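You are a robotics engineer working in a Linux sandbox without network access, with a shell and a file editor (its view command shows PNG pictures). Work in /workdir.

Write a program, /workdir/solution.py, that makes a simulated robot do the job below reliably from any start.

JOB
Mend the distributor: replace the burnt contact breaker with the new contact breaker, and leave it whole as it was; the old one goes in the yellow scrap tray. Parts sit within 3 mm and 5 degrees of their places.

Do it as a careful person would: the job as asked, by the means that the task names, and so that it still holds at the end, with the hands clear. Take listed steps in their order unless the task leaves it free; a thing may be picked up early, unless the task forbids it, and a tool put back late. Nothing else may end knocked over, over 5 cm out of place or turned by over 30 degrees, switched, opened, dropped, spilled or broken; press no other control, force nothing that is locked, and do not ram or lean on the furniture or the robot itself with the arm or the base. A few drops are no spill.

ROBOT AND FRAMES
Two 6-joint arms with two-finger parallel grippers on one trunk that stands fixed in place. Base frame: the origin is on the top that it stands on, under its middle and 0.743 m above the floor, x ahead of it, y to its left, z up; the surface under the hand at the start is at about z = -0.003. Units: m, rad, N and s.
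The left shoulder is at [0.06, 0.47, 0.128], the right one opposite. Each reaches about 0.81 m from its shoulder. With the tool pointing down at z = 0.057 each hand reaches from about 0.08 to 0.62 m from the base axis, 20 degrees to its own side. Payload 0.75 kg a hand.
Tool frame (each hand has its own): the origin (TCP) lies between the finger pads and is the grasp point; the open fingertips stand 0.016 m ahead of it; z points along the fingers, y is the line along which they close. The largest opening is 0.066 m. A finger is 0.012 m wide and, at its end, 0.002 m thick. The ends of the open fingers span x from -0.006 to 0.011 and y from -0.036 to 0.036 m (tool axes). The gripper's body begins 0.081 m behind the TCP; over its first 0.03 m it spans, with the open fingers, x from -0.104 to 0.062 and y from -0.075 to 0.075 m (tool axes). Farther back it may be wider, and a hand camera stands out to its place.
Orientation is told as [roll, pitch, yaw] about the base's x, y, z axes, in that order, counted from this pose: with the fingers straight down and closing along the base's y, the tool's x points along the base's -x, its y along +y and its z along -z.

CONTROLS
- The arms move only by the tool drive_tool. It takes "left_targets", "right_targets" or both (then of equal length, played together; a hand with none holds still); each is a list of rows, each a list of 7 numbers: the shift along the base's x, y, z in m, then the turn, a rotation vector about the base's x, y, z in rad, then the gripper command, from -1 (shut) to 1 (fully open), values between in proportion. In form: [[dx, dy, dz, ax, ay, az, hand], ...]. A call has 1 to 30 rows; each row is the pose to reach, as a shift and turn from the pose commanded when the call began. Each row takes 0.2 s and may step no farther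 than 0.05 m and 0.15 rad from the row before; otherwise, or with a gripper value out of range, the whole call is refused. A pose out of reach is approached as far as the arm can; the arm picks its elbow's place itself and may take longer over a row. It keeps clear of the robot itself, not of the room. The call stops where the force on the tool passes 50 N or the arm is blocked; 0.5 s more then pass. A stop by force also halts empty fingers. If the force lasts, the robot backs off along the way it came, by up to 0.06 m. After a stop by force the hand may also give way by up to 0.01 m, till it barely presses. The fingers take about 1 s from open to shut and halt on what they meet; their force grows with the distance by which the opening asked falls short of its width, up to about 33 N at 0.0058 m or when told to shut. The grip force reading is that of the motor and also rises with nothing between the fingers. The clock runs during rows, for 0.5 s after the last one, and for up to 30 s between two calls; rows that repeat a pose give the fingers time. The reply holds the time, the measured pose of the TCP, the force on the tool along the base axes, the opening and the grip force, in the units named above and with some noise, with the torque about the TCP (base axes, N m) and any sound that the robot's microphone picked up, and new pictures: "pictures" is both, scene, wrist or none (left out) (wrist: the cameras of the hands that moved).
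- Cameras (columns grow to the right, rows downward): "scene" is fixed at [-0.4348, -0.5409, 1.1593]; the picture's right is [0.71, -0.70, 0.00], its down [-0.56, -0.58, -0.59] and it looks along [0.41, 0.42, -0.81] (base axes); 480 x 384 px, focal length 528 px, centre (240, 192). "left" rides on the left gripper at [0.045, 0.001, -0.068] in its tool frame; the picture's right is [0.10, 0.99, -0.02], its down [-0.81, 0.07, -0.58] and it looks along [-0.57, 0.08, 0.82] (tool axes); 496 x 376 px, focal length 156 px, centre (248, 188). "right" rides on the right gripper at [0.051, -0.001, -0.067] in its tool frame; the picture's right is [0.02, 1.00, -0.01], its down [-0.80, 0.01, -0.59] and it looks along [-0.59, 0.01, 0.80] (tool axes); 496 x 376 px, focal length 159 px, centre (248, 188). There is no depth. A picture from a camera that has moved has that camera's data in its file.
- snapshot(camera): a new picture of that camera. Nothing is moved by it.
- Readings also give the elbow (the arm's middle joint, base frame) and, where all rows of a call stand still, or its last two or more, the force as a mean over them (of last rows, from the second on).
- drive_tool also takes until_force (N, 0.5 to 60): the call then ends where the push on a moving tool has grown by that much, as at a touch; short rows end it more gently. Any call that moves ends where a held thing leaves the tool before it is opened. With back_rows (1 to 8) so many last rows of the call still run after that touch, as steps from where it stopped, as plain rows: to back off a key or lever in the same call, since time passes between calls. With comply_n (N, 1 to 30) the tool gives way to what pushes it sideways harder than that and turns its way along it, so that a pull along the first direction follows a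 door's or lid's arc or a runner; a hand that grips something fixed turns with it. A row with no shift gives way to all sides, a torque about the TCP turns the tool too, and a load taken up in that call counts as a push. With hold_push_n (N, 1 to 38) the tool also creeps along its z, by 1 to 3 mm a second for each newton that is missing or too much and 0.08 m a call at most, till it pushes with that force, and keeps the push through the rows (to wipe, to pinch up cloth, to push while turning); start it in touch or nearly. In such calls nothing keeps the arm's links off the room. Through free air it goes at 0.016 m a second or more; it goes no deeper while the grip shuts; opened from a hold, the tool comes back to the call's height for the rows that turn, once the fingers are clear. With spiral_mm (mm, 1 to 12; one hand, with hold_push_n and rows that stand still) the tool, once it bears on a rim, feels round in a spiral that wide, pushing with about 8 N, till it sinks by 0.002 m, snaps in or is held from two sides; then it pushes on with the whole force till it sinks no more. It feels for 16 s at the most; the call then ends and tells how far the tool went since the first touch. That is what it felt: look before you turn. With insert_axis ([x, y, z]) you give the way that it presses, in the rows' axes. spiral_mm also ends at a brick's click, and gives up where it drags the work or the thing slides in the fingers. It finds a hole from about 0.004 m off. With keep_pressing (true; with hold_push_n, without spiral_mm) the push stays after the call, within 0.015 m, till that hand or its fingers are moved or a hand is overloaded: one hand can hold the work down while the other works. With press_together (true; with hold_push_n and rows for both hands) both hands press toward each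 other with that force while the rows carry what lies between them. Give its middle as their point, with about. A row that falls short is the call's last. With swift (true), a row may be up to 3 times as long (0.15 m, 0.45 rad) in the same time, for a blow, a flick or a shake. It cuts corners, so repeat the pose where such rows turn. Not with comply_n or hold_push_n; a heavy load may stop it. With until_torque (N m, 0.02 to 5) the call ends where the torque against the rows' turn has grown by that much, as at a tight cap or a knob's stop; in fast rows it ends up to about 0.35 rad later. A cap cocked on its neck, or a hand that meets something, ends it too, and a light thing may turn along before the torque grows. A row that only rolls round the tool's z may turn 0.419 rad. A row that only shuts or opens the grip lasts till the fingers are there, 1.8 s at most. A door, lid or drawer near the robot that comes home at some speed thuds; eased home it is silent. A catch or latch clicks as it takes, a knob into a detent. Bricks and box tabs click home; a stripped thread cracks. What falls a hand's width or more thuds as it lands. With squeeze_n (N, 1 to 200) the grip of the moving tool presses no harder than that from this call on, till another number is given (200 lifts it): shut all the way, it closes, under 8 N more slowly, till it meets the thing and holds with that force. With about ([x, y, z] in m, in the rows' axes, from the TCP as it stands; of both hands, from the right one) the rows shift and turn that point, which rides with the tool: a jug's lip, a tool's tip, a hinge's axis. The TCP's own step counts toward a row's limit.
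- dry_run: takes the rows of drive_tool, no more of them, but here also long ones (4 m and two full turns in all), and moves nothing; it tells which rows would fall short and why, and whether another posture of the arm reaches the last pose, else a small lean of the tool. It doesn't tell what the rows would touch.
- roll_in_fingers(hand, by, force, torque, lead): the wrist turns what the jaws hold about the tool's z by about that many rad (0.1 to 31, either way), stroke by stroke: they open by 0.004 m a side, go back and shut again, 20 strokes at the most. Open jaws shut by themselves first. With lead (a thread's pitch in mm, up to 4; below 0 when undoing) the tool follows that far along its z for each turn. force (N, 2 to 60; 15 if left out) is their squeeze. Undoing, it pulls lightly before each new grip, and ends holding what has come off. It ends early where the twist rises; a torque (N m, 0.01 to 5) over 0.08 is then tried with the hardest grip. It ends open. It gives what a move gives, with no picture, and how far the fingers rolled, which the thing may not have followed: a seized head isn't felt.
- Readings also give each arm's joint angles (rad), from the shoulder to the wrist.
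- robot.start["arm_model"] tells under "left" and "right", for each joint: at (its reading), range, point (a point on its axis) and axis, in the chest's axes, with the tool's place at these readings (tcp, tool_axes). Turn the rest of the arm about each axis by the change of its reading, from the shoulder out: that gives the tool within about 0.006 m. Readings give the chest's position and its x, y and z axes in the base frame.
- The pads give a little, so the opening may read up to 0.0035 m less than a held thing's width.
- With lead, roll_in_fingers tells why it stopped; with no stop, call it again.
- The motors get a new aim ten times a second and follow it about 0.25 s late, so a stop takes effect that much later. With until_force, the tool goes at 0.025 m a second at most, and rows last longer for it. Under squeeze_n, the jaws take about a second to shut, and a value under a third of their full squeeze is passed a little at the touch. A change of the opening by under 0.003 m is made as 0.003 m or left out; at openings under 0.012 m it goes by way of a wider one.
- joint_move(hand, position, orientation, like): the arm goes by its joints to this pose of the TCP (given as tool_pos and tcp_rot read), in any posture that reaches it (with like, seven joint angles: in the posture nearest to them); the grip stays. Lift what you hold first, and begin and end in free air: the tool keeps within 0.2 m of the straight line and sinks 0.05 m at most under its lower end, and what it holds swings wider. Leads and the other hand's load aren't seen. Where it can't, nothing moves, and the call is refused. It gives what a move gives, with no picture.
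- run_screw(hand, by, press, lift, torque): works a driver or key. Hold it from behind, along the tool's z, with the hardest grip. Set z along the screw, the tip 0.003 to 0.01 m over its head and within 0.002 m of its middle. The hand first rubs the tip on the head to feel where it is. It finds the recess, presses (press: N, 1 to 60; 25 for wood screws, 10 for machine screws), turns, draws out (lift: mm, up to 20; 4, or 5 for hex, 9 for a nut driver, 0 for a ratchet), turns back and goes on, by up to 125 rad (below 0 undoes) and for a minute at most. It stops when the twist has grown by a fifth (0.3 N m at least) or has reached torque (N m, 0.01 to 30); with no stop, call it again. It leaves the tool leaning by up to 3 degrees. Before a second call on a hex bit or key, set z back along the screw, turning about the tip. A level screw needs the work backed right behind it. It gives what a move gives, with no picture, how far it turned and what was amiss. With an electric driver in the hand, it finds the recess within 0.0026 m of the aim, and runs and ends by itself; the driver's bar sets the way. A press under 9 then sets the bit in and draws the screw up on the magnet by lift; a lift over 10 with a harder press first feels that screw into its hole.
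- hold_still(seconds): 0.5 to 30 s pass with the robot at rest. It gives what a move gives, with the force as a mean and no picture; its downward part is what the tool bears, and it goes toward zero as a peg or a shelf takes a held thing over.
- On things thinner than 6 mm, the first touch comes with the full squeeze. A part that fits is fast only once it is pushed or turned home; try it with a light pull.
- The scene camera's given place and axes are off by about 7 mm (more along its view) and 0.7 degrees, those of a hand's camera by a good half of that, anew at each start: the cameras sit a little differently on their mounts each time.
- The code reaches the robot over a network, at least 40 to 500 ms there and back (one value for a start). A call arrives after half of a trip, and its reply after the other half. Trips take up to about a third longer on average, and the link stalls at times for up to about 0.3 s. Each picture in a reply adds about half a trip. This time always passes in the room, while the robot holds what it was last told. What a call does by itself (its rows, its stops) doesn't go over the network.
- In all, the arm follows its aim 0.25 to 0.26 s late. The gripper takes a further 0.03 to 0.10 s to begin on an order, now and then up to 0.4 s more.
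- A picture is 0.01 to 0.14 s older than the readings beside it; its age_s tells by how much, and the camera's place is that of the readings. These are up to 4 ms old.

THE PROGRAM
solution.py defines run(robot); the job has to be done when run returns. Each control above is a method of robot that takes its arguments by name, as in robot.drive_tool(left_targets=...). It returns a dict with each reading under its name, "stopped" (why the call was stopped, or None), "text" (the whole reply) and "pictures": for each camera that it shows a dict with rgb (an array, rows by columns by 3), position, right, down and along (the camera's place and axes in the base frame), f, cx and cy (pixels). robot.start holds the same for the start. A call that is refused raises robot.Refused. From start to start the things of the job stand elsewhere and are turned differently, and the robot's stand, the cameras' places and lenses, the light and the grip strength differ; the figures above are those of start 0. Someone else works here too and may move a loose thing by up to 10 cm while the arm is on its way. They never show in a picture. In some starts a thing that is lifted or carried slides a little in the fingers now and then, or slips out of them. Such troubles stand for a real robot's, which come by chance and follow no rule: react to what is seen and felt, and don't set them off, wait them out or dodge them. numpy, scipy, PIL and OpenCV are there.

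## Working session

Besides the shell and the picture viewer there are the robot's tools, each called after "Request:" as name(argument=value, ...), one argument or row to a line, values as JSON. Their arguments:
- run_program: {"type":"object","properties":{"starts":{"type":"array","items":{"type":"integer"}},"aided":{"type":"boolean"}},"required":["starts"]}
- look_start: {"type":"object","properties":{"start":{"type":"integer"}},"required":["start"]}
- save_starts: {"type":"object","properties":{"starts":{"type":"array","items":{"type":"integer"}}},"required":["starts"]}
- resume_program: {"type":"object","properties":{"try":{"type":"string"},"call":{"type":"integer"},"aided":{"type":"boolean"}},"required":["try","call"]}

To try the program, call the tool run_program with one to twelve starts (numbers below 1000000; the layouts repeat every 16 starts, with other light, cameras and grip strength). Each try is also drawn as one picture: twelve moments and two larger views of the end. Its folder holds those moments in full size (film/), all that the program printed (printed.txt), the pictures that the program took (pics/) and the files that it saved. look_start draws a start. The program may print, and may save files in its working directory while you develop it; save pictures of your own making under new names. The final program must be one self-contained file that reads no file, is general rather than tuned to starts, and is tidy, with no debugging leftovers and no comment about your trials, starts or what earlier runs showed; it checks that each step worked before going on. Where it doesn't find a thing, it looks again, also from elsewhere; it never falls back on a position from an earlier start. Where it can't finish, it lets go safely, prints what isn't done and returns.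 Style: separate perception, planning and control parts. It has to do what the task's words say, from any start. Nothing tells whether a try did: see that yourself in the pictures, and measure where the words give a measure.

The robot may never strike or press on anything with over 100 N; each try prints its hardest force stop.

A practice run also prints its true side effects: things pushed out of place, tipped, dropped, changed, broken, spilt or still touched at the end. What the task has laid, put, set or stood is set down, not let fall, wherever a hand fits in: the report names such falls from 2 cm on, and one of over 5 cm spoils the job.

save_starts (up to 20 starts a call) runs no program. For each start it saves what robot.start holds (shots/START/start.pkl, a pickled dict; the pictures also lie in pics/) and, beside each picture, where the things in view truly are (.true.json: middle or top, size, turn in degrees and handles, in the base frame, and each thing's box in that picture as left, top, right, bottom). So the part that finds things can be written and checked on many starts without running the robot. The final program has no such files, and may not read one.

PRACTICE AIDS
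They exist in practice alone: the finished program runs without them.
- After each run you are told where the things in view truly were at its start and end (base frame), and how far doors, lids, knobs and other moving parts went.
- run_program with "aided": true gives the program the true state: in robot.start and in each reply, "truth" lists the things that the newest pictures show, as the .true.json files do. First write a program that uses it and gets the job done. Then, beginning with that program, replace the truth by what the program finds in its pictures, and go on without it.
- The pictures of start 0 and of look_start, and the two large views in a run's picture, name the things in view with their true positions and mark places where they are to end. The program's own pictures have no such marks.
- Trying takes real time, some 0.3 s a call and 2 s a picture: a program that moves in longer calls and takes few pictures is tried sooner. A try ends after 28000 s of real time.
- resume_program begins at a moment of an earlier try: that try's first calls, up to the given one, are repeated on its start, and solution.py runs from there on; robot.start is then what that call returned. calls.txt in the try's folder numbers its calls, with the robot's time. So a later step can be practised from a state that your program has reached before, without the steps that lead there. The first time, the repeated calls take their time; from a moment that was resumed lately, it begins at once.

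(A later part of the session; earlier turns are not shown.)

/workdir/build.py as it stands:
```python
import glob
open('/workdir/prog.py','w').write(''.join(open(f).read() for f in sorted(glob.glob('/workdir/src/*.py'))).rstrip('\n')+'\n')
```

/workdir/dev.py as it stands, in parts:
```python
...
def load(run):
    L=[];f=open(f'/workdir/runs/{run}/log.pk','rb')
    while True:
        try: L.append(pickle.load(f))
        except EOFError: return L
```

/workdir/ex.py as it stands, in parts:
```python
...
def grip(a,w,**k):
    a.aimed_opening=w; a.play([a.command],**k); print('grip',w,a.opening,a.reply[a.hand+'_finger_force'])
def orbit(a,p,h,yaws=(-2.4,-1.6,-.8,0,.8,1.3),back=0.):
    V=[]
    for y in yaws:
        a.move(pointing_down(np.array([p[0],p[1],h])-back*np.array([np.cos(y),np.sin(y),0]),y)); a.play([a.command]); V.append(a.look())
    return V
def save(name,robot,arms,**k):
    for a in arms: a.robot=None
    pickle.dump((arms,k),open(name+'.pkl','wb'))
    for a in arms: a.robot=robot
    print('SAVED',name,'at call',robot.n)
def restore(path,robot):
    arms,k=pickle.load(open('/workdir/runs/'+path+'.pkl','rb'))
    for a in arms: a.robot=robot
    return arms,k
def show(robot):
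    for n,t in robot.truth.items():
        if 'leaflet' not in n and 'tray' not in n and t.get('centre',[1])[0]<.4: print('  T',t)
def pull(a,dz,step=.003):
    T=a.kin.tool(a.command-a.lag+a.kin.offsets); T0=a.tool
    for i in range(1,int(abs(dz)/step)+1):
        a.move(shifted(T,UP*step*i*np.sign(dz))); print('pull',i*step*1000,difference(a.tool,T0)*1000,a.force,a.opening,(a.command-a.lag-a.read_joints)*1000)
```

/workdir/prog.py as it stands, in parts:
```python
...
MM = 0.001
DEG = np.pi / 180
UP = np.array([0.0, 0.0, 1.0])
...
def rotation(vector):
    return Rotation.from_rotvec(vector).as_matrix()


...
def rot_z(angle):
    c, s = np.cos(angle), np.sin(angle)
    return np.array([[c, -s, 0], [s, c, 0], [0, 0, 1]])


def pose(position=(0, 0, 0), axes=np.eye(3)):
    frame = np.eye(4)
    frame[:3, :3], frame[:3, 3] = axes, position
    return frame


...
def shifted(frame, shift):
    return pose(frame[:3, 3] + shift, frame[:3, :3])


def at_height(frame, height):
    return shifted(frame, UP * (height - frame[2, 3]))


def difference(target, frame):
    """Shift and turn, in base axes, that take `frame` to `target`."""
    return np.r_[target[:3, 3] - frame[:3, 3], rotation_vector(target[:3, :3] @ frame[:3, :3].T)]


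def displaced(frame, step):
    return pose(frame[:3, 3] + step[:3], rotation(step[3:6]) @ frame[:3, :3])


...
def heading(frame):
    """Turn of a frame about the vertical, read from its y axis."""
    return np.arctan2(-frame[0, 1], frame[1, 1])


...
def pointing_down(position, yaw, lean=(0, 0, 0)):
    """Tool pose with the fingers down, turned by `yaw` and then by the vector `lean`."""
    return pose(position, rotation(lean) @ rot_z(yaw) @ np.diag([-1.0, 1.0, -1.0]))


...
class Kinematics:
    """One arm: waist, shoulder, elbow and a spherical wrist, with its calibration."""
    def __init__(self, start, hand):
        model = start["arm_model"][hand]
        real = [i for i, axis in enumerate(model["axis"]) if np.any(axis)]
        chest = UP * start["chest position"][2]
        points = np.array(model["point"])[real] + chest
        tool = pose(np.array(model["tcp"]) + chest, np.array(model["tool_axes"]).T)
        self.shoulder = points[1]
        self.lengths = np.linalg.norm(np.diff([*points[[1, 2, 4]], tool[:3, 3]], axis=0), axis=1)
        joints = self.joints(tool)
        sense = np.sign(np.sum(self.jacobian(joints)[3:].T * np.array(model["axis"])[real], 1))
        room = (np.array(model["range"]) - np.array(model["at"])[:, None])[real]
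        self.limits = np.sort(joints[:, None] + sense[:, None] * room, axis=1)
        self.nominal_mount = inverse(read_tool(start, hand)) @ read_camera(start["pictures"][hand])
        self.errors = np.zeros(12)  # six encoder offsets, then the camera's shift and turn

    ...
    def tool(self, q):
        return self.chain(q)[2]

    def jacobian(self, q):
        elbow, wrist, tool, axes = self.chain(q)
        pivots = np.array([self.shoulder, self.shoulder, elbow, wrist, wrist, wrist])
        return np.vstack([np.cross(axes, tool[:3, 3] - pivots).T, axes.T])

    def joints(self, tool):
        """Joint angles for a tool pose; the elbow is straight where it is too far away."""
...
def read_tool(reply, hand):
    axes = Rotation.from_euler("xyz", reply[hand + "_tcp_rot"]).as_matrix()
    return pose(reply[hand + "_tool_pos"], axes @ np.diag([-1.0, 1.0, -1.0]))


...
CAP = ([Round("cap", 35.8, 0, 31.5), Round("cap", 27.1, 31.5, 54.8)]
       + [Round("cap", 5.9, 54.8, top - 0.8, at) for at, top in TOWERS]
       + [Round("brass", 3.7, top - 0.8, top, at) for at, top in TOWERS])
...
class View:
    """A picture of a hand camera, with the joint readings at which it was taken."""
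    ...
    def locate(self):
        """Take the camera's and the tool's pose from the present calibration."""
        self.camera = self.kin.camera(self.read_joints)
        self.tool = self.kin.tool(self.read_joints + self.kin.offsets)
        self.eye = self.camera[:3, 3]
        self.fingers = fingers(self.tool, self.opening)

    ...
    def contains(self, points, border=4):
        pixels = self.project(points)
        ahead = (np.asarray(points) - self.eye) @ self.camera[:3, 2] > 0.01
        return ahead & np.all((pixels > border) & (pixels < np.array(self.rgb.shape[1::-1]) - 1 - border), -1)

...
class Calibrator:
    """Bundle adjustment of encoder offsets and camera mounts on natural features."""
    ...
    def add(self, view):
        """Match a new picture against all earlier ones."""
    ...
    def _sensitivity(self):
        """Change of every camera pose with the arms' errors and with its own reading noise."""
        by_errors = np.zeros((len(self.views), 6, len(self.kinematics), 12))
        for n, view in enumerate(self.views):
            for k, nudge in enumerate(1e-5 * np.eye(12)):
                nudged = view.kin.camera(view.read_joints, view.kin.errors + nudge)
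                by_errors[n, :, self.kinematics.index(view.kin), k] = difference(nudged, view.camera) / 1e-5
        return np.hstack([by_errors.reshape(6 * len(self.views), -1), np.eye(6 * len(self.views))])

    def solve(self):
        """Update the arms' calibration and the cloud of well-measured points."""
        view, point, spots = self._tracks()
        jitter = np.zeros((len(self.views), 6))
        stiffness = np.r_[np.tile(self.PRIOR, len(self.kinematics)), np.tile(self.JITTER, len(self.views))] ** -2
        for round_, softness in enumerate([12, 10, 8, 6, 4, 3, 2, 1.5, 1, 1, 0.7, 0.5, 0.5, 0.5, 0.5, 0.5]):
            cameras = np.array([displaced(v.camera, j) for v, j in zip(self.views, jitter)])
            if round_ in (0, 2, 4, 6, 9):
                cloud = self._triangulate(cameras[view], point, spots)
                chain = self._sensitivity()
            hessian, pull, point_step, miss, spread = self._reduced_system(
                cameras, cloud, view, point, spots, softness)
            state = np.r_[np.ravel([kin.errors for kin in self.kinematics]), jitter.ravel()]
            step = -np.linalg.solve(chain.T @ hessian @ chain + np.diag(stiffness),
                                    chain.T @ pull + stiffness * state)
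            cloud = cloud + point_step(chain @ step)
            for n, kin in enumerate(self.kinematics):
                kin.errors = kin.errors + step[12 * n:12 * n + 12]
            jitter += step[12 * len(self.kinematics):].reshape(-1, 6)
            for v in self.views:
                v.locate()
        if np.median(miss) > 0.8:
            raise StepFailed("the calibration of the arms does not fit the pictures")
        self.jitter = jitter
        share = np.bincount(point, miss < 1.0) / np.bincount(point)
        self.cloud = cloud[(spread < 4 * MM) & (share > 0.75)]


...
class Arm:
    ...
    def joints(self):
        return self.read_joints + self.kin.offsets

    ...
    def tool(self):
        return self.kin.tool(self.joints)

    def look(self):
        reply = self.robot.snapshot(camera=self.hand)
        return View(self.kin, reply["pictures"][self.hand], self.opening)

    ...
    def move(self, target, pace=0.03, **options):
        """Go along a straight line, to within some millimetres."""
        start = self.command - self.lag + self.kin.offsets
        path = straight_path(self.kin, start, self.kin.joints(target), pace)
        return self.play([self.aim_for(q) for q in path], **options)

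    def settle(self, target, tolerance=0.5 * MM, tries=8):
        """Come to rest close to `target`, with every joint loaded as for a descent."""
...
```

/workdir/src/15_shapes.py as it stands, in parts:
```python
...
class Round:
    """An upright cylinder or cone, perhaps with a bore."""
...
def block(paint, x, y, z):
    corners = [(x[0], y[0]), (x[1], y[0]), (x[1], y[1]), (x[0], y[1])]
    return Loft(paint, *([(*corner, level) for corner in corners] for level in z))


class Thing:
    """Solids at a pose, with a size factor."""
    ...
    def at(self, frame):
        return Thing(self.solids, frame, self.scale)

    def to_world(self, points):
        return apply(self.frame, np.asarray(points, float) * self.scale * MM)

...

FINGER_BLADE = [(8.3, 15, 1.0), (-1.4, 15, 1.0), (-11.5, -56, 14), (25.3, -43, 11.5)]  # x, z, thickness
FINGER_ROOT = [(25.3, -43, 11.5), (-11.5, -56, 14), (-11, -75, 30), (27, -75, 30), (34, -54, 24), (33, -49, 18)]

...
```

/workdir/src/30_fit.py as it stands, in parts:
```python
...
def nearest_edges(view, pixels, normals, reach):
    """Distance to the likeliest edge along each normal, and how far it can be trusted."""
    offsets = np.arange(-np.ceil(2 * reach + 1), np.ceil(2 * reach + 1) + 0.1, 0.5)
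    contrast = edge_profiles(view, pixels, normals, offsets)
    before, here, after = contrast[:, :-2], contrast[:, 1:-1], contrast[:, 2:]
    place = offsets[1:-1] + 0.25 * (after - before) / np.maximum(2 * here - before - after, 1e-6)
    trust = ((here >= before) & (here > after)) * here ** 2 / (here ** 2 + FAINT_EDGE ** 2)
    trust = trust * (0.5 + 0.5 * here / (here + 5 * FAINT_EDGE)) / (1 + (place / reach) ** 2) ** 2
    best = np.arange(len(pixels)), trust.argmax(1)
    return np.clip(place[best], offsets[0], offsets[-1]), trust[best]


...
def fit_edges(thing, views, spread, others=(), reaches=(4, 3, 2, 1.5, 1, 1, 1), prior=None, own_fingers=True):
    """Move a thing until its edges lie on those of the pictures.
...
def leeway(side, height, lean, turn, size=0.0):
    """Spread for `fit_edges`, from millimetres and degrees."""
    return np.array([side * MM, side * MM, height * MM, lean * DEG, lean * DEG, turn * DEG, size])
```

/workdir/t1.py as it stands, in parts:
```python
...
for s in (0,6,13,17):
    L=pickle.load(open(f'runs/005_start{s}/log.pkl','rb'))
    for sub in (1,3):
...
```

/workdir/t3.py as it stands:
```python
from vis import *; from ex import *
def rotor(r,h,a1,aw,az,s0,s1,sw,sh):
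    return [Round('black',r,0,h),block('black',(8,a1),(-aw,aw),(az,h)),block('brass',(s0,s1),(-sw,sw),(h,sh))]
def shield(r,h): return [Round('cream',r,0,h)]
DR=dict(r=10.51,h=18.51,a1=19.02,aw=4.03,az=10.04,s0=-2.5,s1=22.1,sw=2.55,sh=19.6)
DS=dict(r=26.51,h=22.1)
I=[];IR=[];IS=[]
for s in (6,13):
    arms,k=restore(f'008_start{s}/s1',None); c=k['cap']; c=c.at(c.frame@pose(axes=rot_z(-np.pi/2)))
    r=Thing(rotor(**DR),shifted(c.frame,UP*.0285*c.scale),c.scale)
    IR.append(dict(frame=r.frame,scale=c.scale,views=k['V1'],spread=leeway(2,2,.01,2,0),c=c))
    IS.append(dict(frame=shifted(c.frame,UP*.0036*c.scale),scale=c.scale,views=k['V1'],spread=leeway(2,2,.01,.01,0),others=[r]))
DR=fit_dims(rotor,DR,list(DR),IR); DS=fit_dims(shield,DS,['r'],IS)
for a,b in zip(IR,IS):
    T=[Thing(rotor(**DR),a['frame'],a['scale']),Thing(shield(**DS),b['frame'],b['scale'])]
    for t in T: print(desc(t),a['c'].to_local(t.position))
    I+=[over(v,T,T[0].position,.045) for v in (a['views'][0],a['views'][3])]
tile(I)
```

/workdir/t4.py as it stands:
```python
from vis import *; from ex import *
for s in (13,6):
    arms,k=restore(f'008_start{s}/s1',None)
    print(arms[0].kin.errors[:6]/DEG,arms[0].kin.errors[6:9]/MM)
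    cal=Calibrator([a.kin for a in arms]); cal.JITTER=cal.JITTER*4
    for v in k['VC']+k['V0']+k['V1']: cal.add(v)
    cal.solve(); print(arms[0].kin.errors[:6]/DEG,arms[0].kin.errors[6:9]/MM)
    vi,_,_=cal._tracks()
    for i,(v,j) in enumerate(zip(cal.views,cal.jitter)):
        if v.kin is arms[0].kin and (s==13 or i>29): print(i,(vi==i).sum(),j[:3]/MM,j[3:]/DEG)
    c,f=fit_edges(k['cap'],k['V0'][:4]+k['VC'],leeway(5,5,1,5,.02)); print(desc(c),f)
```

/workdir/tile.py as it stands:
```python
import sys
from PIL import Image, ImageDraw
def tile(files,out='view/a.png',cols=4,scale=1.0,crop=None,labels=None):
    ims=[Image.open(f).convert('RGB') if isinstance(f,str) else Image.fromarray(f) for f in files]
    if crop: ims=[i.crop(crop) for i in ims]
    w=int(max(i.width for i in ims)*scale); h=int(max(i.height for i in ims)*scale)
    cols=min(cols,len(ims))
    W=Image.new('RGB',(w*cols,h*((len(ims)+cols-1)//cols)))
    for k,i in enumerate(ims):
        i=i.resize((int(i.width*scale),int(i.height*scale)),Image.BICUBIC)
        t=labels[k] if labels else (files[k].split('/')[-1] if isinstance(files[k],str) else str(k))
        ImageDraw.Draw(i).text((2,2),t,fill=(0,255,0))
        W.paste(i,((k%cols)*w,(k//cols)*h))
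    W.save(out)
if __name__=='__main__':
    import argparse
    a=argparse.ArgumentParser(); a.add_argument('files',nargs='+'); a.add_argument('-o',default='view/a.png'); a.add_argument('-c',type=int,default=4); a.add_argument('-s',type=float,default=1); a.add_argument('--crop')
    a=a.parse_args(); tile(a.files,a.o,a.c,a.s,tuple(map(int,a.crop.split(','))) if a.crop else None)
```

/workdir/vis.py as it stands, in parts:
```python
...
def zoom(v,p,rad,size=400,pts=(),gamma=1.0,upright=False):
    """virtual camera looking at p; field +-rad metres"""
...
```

```bash
cd /workdir && python3 - <<'EOF'
s=open('/workdir/src/30_fit.py').read()
s=s.replace("np.arange(-np.ceil(2 * reach + 1), np.ceil(2 * reach + 1) + 0.1, 0.5)","np.arange(-np.ceil(2 * reach + 2), np.ceil(2 * reach + 2) + 0.1, 0.5)")
s=s.replace("    best = np.arange(len(pixels))","    trust *= (here / (ndimage.maximum_filter1d(here, 13, axis=1) + 1e-6)) ** 2  # halos of sharpened edges\n    best = np.arange(len(pixels))")
open('/workdir/src/30_fit.py','w').write(s)
s=open('/workdir/src/15_shapes.py').read()
s=s.replace('\nFINGER_BLADE = [','''ROTOR = [Round("black", 10.7, 0, 19.0), block("black", (8, 19.2), (-4.2, 4.2), (10.6, 19.0)),
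         block("brass", (-2.5, 22.0), (-2.6, 2.6), (19.0, 19.9))]
SHIELD = [Round("cream", 27.0, 0, 22.1)]

FINGER_BLADE = [''')
open('/workdir/src/15_shapes.py','w').write(s)
EOF
python3 build.py; python3 t4.py | grep yaw; python3 t3.py
cat >> ex.py <<'EOF'
def which(robot,run,name):
    import glob
    for d in glob.glob(f'/workdir/runs/{run}_*'):
        try: arms,k=restore(d.split('/')[-1]+'/'+name,robot)
        except FileNotFoundError: continue
        if abs(arms[0].kin.nominal_mount[:3,3]-Kinematics.mount_of(robot)).max()<.0006: return arms,k
EOF
cat > solution.py <<'EOF'
import sys; sys.path.insert(0,'/workdir')
from ex import *
@wrap_run
def run(robot):
    print(robot.start.keys(), robot.start['left_tool_pos'])
    (A,B),k=restore('008_start6/s1',robot); print(A.reply['left_tool_pos']); c=k['cap']; c=c.at(c.frame@pose(axes=rot_z(-np.pi/2))); s=c.scale; table=k['table']
    r,f=fit_edges(Thing(ROTOR,shifted(c.frame,UP*.0285*s),s),k['V1'],leeway(2,2,.01,2))
    G=pointing_down(r.to_world([3.4,0,17]),heading(r.frame))
    A.move(at_height(G,.19)); A.settle(shifted(G,UP*.022)); A.move(G,pace=.003); VH=[A.look()]
    grip(A,0); VH.append(A.look()); pull(A,.024)
    A.move(shifted(G,UP*.05),pace=.01); VH.append(A.look())
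    P=pointing_down([.03,.19,table+.017*s],-1.57)
    A.move(at_height(P,G[2,3]+.05)); assert A.opening>.01; A.move(shifted(P,UP*.03)); A.settle(shifted(P,UP*.006)); pull(A,-.009,.002); VH.append(A.look())
    grip(A,.04); A.move(at_height(P,.05)); VT=[A.look()]; A.move(at_height(P,.2)); grip(A,.066); show(robot)
    V2=orbit(A,c.position,.175)
    sh,f=fit_edges(Thing(SHIELD,shifted(c.frame,UP*.0036*s),s),V2,leeway(2,2,.01,.01)); print(sh.position/MM,f)
    G=pointing_down(sh.to_world([3.4,0,25]),heading(r.frame))
    A.move(at_height(G,.175)); A.settle(shifted(G,UP*.019)); A.move(G,pace=.003); VH.append(A.look()); print(difference(A.tool,G)*1000)
    grip(A,0,squeeze_n=15); VH.append(A.look()); pull(A,.018)
    A.move(shifted(G,UP*.07),pace=.005); VH.append(A.look())
    P=pointing_down([.02,.28,table+.025*s],-1.57)
    A.move(at_height(P,G[2,3]+.07)); assert A.opening>.01; A.move(shifted(P,UP*.03)); A.settle(shifted(P,UP*.006)); pull(A,-.009,.002); VH.append(A.look())
    grip(A,.066); A.move(at_height(P,.07)); VT.append(A.look()); A.move(at_height(P,.2)); 
    V3=orbit(A,c.position,.17)+orbit(A,c.position,.135,(1.3,.8,0,-.8,-1.6,-2.4,-3.1,-4))
    A.move(at_height(A.tool,.18))
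    show(robot)
    save('s2',robot,(A,B),V2=V2,V3=V3,VH=VH,VT=VT,truth=robot.truth,cap=c,table=table)
EOF
```

```text
[138.69  70.85  83.70] yaw -4.9 tilt 0.3 s 1.026 0.3859862729420713
[143.98  58.89  97.45] yaw 0.1 tilt 0.4 s 1.117 0.46064325812750373
found 0.50 {'r': 10.82, 'h': 18.92, 'a1': 19.31, 'aw': 3.42, 'az': 9.27, 's0': -2.63, 's1': 21.99, 'sw': 2.75, 'sh': 20.04}
found 0.47 {'r': 27.54, 'h': 22.1}
[143.69  59.20 128.71] yaw -89.9 tilt 0.0 s 1.118 [-0.29  0.19 28.21]
[143.85  58.97 100.13] yaw -89.9 tilt 0.0 s 1.118 [-0.08  0.33  2.65]
[138.92  70.94 112.43] yaw -93.2 tilt 0.0 s 1.021 [-0.07 -2.03 28.69]
[139.15  70.94  86.84] yaw -95.2 tilt 0.0 s 1.021 [-0.09 -1.80  3.63]
```

Request:
resume_program(
  try="008_start6",
  call=156,
  aided=true,
)

```text
start 6: the program ran to its end; ended at 323 s after 124 calls; force stops 1, the hardest at 62 N; side effects: the hand isn't clear of ds points burnt; picture: runs/009_start6/film.png
truly, at the start (base frame, m): distributor cap middle [0.143, 0.056, 0.14], turned -90.0 degrees; yellow scrap tray top [0.139, -0.22, 0.002], turned -91.0 degrees; distributor leaflet middle [0.336, 0.087, 0.122], turned -95.0 degrees; scrap tray middle [0.139, -0.22, 0.01], turned -91.0 degrees; mainshaft leaflet middle [0.606, 0.055, 0.122], turned 91.0 degrees
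truly, at the end (base frame, m): contact breaker middle [0.045, 0.059, 0.007], turned 3.0 degrees; dust shield middle [0.02, 0.281, 0.01], turned -90.0 degrees; rotor arm middle [0.029, 0.186, 0.009], turned -90.0 degrees; distributor cap middle [0.126, 0.268, 0.041], turned -91.0 degrees; burnt contact breaker middle [0.127, 0.056, 0.109], turned -90.0 degrees; yellow scrap tray top [0.139, -0.22, 0.002], turned -91.0 degrees; distributor leaflet middle [0.336, 0.087, 0.122], turned -95.0 degrees; scrap tray middle [0.139, -0.22, 0.01], turned -91.0 degrees
None real 85 s
```

```bash
cd /workdir; ls runs | tail -2; grep -v "'contact breaker\|settle" runs/009*/out.txt | cut -c1-170 | grep -v "^pull"; python3 -c "
from vis import *; from ex import *
import glob
arms,k=restore(glob.glob('runs/009*')[0][5:]+'/s2',None)
I=[zoom(v,k['cap'].to_world([0,0,30]),.035,upright=True,gamma=.9) for v in k['V2'][1::2]]+[zoom(v,k['cap'].to_world([0,0,15]),.042,upright=True,gamma=.7) for v in k['V3'][5:]]
tile(I)"
```

```text
008_start6
009_start6
   #0 t=187.5 start: taken
dict_keys(['stopped', 'text', 'time_s', 'left_tool_pos', 'left_tcp_rot', 'left_contact_force', 'left_moment', 'left_gripper_width', 'left_finger_force', 'left_joint angle
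[0.1411, 0.0537, 0.1641]
grip 0 0.0239 30.2
   #15 t=209.6 drive_tool: heard: pop
grip 0.04 0.04 0.0
grip 0.066 0.0659 0.1
  T {'name': 'dust shield', 'centre': [0.143, 0.056, 0.112], 'size': [0.062, 0.062, 0.025], 'yaw': -90.0, 'tilt': 0, 'foot_top_z': [0.1, 0.125]}
  T {'name': 'rotor arm', 'centre': [0.029, 0.186, 0.009], 'size': [0.037, 0.025, 0.022], 'yaw': -90.0, 'tilt': 0, 'foot_top_z': [-0.002, 0.02]}
  T {'name': 'distributor cap', 'centre': [0.126, 0.268, 0.041], 'size': [0.084, 0.084, 0.088], 'yaw': -91.0, 'tilt': 0, 'foot_top_z': [-0.002, 0.085]}
[143.81  59.14 101.37] 0.483585011207584
[ 0.92  0.34  0.53  1.27  3.23 -2.38]
grip 0 0.0614 12.9
grip 0.066 0.0661 0.0
   #118 t=318.2 drive_tool: stops so far: 1 | stopped in row 3 (left hand): the arm was blocked (hand on something outside); the commanded pose is now the measured one
   #119 t=319.0 drive_tool: stops so far: 1
   #121 t=320.5 drive_tool: stops so far: 2 | stopped in row 5 (left hand): the arm was blocked (hand on something outside); the commanded pose is now the measured one
   #122 t=321.3 drive_tool: stops so far: 2
   #124 t=322.6 drive_tool: stops so far: 3, the hardest at 62 N | stopped in row 2 (left hand): the force on the tool passed its limit at 62 N (the readings are from aft
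  T {'name': 'dust shield', 'centre': [0.02, 0.281, 0.01], 'size': [0.062, 0.062, 0.025], 'yaw': -90.0, 'tilt': 0, 'foot_top_z': [-0.002, 0.023]}
  T {'name': 'rotor arm', 'centre': [0.029, 0.186, 0.009], 'size': [0.037, 0.025, 0.022], 'yaw': -90.0, 'tilt': 0, 'foot_top_z': [-0.002, 0.02]}
  T {'name': 'distributor cap', 'centre': [0.126, 0.268, 0.041], 'size': [0.084, 0.084, 0.088], 'yaw': -91.0, 'tilt': 0, 'foot_top_z': [-0.002, 0.085]}
  T {'name': 'burnt contact breaker', 'centre': [0.127, 0.056, 0.109], 'size': [0.029, 0.013, 0.019], 'yaw': -90.0, 'tilt': 0, 'foot_top_z': [0.1, 0.119]}
SAVED s2 at call 124
```

View /workdir/view/a.png

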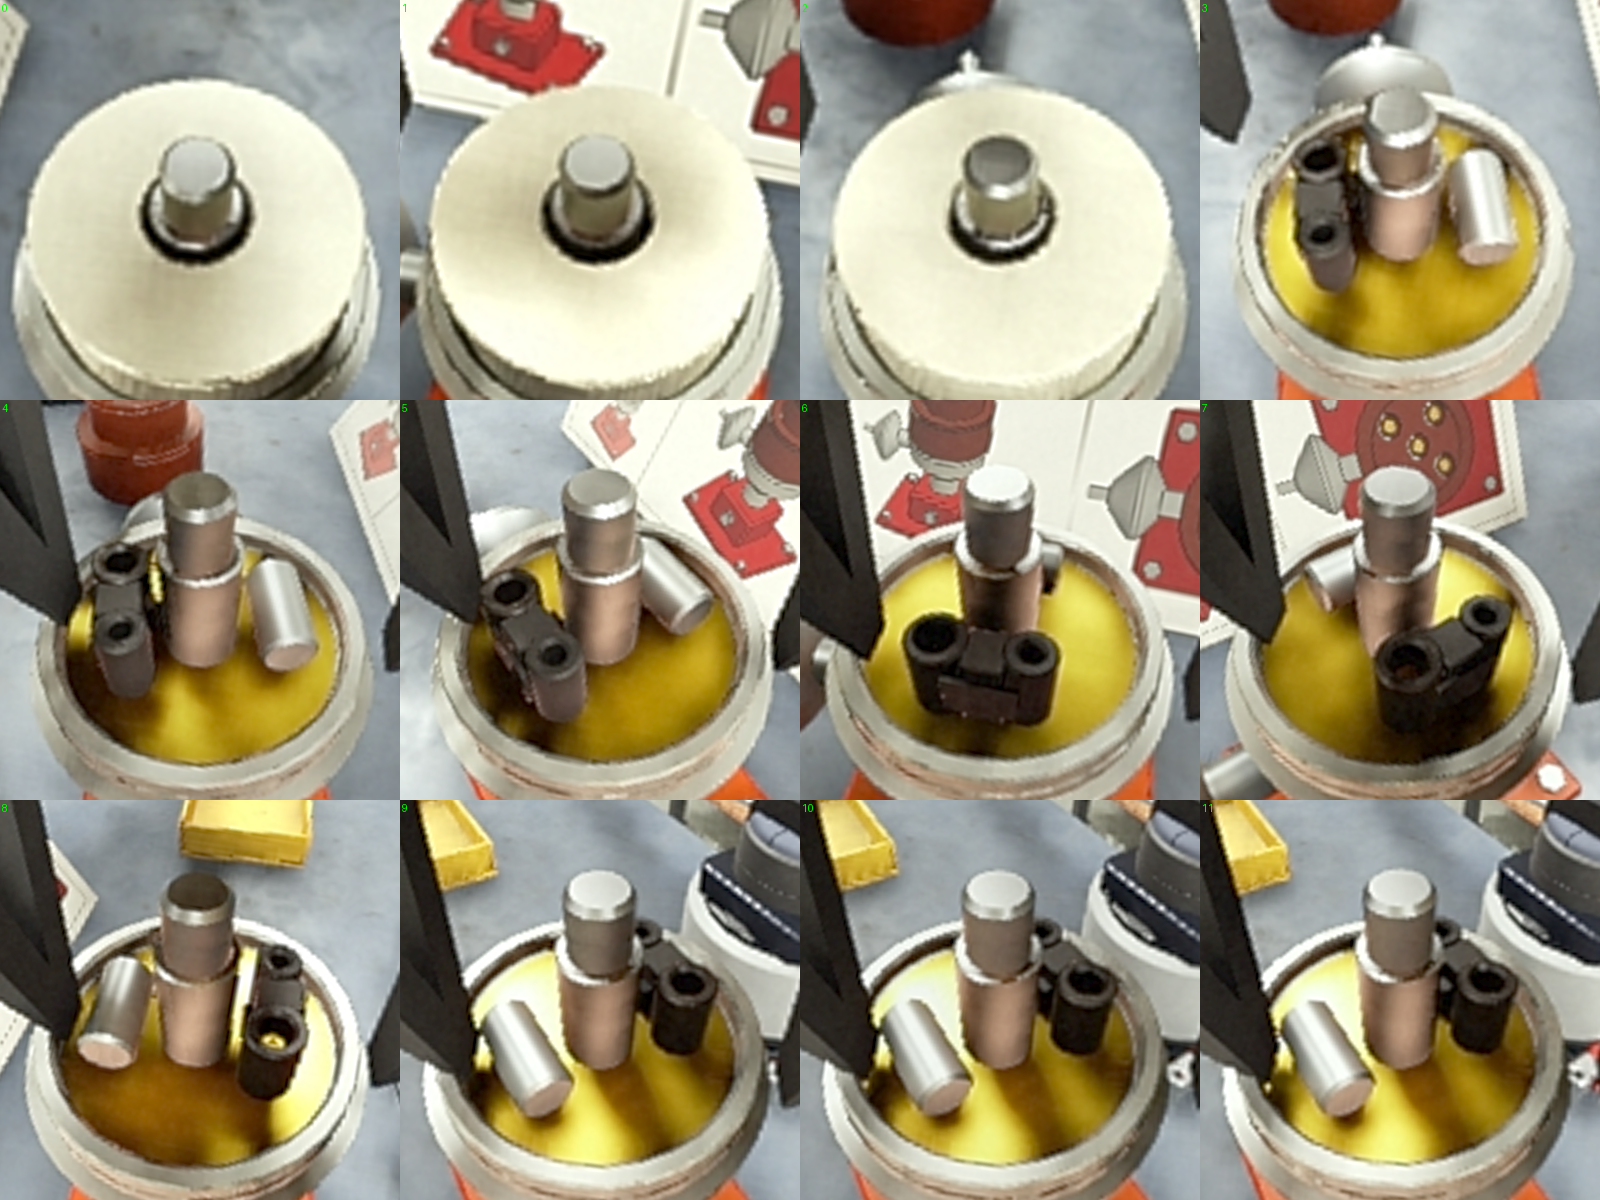

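```bash
cd /workdir; ls runs/009_start6/film; python3 -c "
from vis import *; from ex import *
L=load('009_start6')
for n,name,k,d in L[114:]:
    if name!='snapshot': print(n,d['left_tool_pos'],d['left_tcp_rot'],d['left_contact_force'],d['left_moment'],d['left_joint angles'])
arms,k=restore('009_start6/s2',None)
import glob
f=sorted(glob.glob('runs/009_start6/film/*'))
im=[cv2.resize(cv2.imread(x)[20:270,60:380,::-1],None,fx=2,fy=2,interpolation=cv2.INTER_CUBIC) for x in f[11:12]]
tile(im+[cv2.resize(k['V3'][-1].rgb,None,fx=1.3,fy=1.3)])
arms,k=restore('008_start6/s1',None); X=k['cloud']; print(X[(np.hypot(X[:,0],X[:,1])<.09)&(X[:,2]>.1)]/MM)
"
```

```text
00_0s.png
01_17s.png
02_46s.png
03_65s.png
04_85s.png
05_108s.png
06_135s.png
07_159s.png
08_193s.png
09_227s.png
10_281s.png
11_323s.png
115 [0.1388, 0.064, 0.1189] [-0.085, 0.002, -2.203] [-7.2, 21.4, 10.0] [-0.16, -0.21, 1.63] [1.353, 0.272, 0.0, 1.58, 0.056, 1.356, -0.864]
116 [0.1389, 0.0641, 0.1189] [-0.085, 0.002, -2.206] [-6.2, 22.9, 10.0] [-0.17, -0.11, 1.59] [1.353, 0.272, 0.0, 1.58, 0.056, 1.356, -0.867]
118 [0.1375, 0.0651, 0.1193] [-0.094, 0.0, -2.21] [-0.5, 0.0, 5.1] [0.03, -0.09, 0.14] [1.353, 0.272, 0.0, 1.578, 0.061, 1.363, -0.873]
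119 [0.1374, 0.0651, 0.1193] [-0.093, 0.0, -2.208] [-1.8, -0.9, 2.9] [0.14, -0.08, 0.15] [1.353, 0.272, 0.0, 1.578, 0.061, 1.363, -0.873]
121 [0.138, 0.0656, 0.1202] [-0.106, -0.014, -2.222] [-0.2, -2.2, 2.0] [0.08, -0.01, 0.13] [1.342, 0.271, 0.0, 1.578, 0.08, 1.367, -0.901]
122 [0.138, 0.0656, 0.1202] [-0.107, -0.014, -2.218] [0.0, -1.4, 0.3] [0.18, 0.04, 0.16] [1.342, 0.271, 0.0, 1.578, 0.08, 1.367, -0.895]
124 [0.1384, 0.0646, 0.1217] [-0.154, 0.021, -2.215] [0.5, -4.3, 5.8] [0.1, -0.04, 0.1] [1.34, 0.311, 0.0, 1.517, 0.082, 1.445, -0.89]
[]
```

View /workdir/view/a.png

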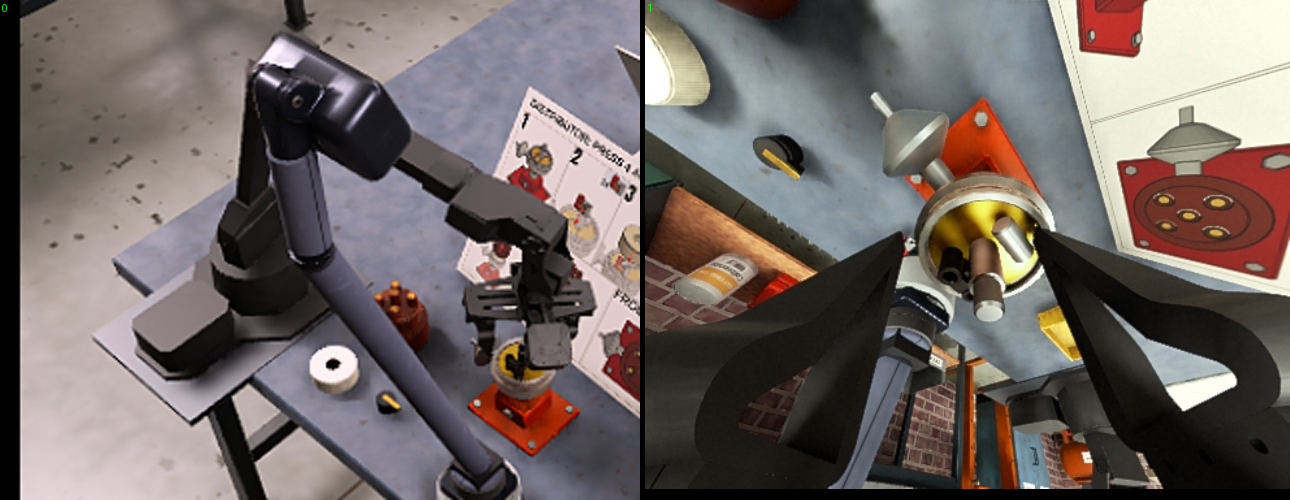

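```bash
cd /workdir
cat > t5.py <<'EOF'
from vis import *
from scipy.optimize import least_squares
for s in (0,6,13,17):
    L=pickle.load(open(f'runs/005_start{s}/log.pkl','rb'))
    for h in('left','right'):
        k=Kinematics(L[0],h); D=[d for d in L if d.get('cmd',[0])[0]==h]
        Q=np.array([k.joints(read_tool(d,h)) for d in D]); R0=read_tool(L[0],h)[:3,:3]
        def res(x):
            C=np.array([k.joints(pose(d['cmd'][1]+x[:3],d['cmd'][2]@R0.T@rotation(x[3:6])@R0)) for d in D])
            dq=np.diff(C,axis=0); G=np.array([k.jacobian(q)[2] for q in Q[1:]])
            pred=C[1:]-x[6:12]*np.tanh(dq/.02)+np.c_[0*G[:,0],G[:,1:5]*x[12:16],0*G[:,0]]
            return (pred-Q[1:]).ravel()*1000
        r=least_squares(res,np.zeros(16)); e=r.fun.reshape(-1,6)
        print(s,h[0],'off',r.x[:6]*1000,'fr',r.x[6:12]*1000,'g',r.x[12:]*1000,'sd',e.std(0),np.std([k.jacobian(q)[:3]@a for q,a in zip(Q[1:],e)],0))
EOF
python3 t5.py
cat > t6.py <<'EOF'
import re,numpy as np
src=open('prog.py').read().replace('12 * n:12 * n + 12','NP * n:NP * n + NP').replace('12 * len(','NP * len(').replace('np.eye(12)','np.eye(NP)').replace('kinematics), 12)','kinematics), NP)').replace('np.zeros(12)','np.zeros(NP)').replace('self.jitter = jitter','self.cost=np.sum(np.log1p((np.minimum(miss,3)/.5)**2))*.25/.09, np.sum((jitter/self.JITTER)**2)')
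NP=22
exec(src)
import pickle
np.set_printoptions(precision=2,suppress=True,floatmode='fixed',linewidth=200)
def camera(self,q,e=None):
    e=self.errors if e is None else e
    q=q+e[:6]; G=self.jacobian(q)[2]; q=q+np.r_[0,G[1]*e[17],G[2]*e[18],0,G[4]*e[19],0]
    l=self.lengths; self.lengths=l+np.r_[e[15],e[16],0]; T=self.tool(q); self.lengths=l
    T=pose(self.shoulder,rotation([e[20],e[21],0]))@pose(-self.shoulder)@T
    return shifted(T,e[12:15])@displaced(self.nominal_mount,e[6:12])
Kinematics.camera=camera
P=Calibrator.PRIOR
for s in (0,6,13,17):
    L=pickle.load(open(f'runs/005_start{s}/log.pkl','rb')); t=[t for t in L[0]['truth'] if t['name']=='distributor cap'][0]
    K={h:Kinematics(L[0],h) for h in('left','right')}; cal=Calibrator(K.values())
    for d in L[1:]:
        for h in K:
            if h in d.get('pictures',{}): cal.add(View(K[h],d['pictures'][h],.066))
    for name,ex in (('none',[0]*10),('base',[.003]*3+[0]*7),('len',[0]*3+[.002]*2+[0]*5),('sag',[0]*5+[.03]*3+[0]*2),('tilt',[0]*8+[.01]*2)):
        cal.PRIOR=np.r_[P,np.array(ex)+1e-7]
        for k in K.values(): k.errors[12:]=0
        for v in cal.views: v.locate()
        cal.solve()
        V=[v for v in cal.views if v.eye[2]>.25 and v.contains(np.array([t['centre']]))[0]]
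        p0=np.r_[t['centre'][:2],t['foot_top_z'][0]]
        c,f=fit_edges(Thing(CAP,pose(p0,rot_z(t['yaw']*DEG)),t['size'][0]/.075),V,leeway(5,5,2,5,.03),reaches=(8,6,5,4,3,2,1.5,1,1,1))
        print(s,name,np.array(cal.cost),(c.position-p0)/MM,'tilt',c.frame[:2,2]/DEG,'s %.3f f %.3f'%(c.scale*.075/t['size'][0],f),[k.errors[12:][np.array(ex)>0]*1000 for k in K.values()])
EOF
python3 t6.py
```

```text
0 l off [ -1.11   1.54   7.97 -19.70  -9.29   0.83] fr [2.40 8.07 7.50 2.74 3.65 3.97] g [-28.93 -33.46   8.30 -26.29] sd [3.74 4.78 4.03 2.33 3.53 3.92] [0.93 0.71 1.55]
0 r off [-1.03 -1.73  6.43 16.68 -8.23  1.21] fr [3.58 8.42 7.61 2.10 4.20 3.93] g [-33.26 -27.45 -29.93  -1.51] sd [3.31 4.02 3.61 2.33 3.46 3.39] [0.87 0.62 1.31]
6 l off [ -1.36   2.31   7.06 -18.60  -9.92   0.06] fr [3.09 7.13 6.86 2.43 3.62 3.00] g [-42.62 -21.34 -57.58 -48.47] sd [1.81 5.03 2.71 2.29 2.82 3.08] [0.68 0.63 1.49]
6 r off [-1.33 -2.48  6.41 16.05 -7.64  1.80] fr [3.12 7.56 7.21 2.54 3.67 3.83] g [-31.08 -22.36 -37.29  -8.07] sd [2.37 4.19 2.24 2.42 2.52 3.36] [0.53 0.67 1.19]
13 l off [ -1.15   1.94   6.70 -15.48 -11.38   0.41] fr [2.43 6.98 6.85 1.74 2.44 3.81] g [-43.10 -16.09 -44.47  28.08] sd [2.29 5.49 2.64 1.96 2.05 3.34] [0.81 0.76 1.34]
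13 r off [-1.33 -2.41  6.86 16.76 -7.71  0.52] fr [3.52 8.72 7.51 2.76 4.14 4.09] g [-33.03 -22.26 -45.09 -56.35] sd [2.67 4.62 3.27 2.75 2.87 3.39] [0.78 0.75 1.24]
17 l off [ -0.44   0.56   3.43   0.17 -13.24  -0.96] fr [1.89 8.04 8.09 2.35 3.48 2.26] g [-38.27 -20.44 -36.56 -59.10] sd [3.17 5.85 5.32 2.35 4.81 3.66] [0.85 1.03 1.78]
17 r off [-1.28 -0.53  2.80  7.49 -8.47  1.46] fr [ 2.30  9.72 10.29  2.36  6.03  3.54] g [-28.00 -24.52 -34.31   4.89] sd [3.48 6.26 5.38 2.33 4.43 4.07] [0.92 1.30 1.54]
0 none [16836.68   499.87] [-6.61  1.21 -0.92] tilt [2.29 0.29] s 1.006 f 0.304 [array([], dtype=float64), array([], dtype=float64)]
0 base [16766.04   422.38] [-6.02  0.39 -0.63] tilt [1.05 0.58] s 1.005 f 0.372 [array([-0.91, -1.75, -1.66]), array([0.49, 1.05, 1.78])]
0 len [16772.32   432.35] [-5.46  0.38 -0.39] tilt [0.57 0.49] s 1.008 f 0.392 [array([1.09, 1.31]), array([0.96, 0.27])]
0 sag [16797.00   453.51] [-6.09  1.08 -1.73] tilt [1.32 0.33] s 1.007 f 0.352 [array([  5.48, -20.40,   6.87]), array([  5.20, -20.49,   4.70])]
0 tilt [16623.45   304.96] [-7.18  0.61 -1.15] tilt [4.13 0.32] s 1.000 f 0.225 [array([ 3.46, -5.18]), array([-1.79,  5.87])]
6 none [18492.00   206.80] [1.61 2.92 0.72] tilt [-0.27  0.16] s 0.999 f 0.446 [array([], dtype=float64), array([], dtype=float64)]
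6 base [18487.90   204.17] [1.23 2.18 0.94] tilt [-0.26  0.19] s 0.999 f 0.447 [array([-0.60, -1.03, -0.31]), array([-0.23, -0.38,  0.56])]
6 len [18482.87   203.01] [1.75 2.54 0.80] tilt [-0.26  0.15] s 1.000 f 0.445 [array([0.56, 0.41]), array([-0.27, -0.02])]
6 sag [18486.11   202.70] [1.65 2.65 0.51] tilt [-0.27  0.19] s 0.999 f 0.447 [array([ 5.08, -3.01, -0.67]), array([-0.59, -0.01, -6.29])]
6 tilt [18467.54   186.32] [1.54 2.78 0.82] tilt [-0.34  0.12] s 0.999 f 0.445 [array([ 2.24, -2.59]), array([-1.46,  0.47])]
13 none [19507.35   259.12] [-3.47  1.52  1.78] tilt [0.17 0.07] s 1.001 f 0.375 [array([], dtype=float64), array([], dtype=float64)]
13 base [19417.59   177.42] [-4.70  1.28  1.51] tilt [0.24 0.16] s 1.001 f 0.378 [array([-1.25,  0.88, -1.31]), array([ 0.07, -2.41,  1.53])]
13 len [19408.62   186.96] [-4.25  1.33  1.75] tilt [0.25 0.08] s 0.999 f 0.379 [array([-0.59, -0.76]), array([-1.17, -1.38])]
13 sag [19491.29   210.32] [-3.65  1.34  2.32] tilt [0.19 0.09] s 1.001 f 0.379 [array([-3.25,  0.19,  1.61]), array([ -9.08,  16.93, -11.04])]
13 tilt [19491.82   256.17] [-3.40  1.58  1.98] tilt [0.06 0.00] s 1.001 f 0.373 [array([ 0.96, -2.15]), array([ 2.97, -1.68])]
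17 none [15849.85   136.29] [ 7.18 -0.19  0.90] tilt [-6.13  0.80] s 1.002 f 0.164 [array([], dtype=float64), array([], dtype=float64)]
17 base [15847.77   133.31] [ 7.02 -0.87  0.63] tilt [-5.22  1.55] s 1.003 f 0.169 [array([ 0.48, -0.15, -0.68]), array([-0.82, -0.57,  0.83])]
17 len [15846.70   131.39] [ 6.99 -0.42  0.57] tilt [-5.85  1.23] s 1.000 f 0.165 [array([ 0.35, -0.06]), array([ 0.00, -0.42])]
17 sag [15842.54   129.33] [ 7.27 -0.41  0.77] tilt [-5.85  0.95] s 1.005 f 0.166 [array([-0.32, -6.73, -6.45]), array([-3.72, -3.62,  0.65])]
17 tilt [15813.02   124.71] [ 7.17 -0.41  0.88] tilt [-5.54  1.14] s 1.002 f 0.166 [array([ 1.48, -2.70]), array([0.07, 1.50])]
```

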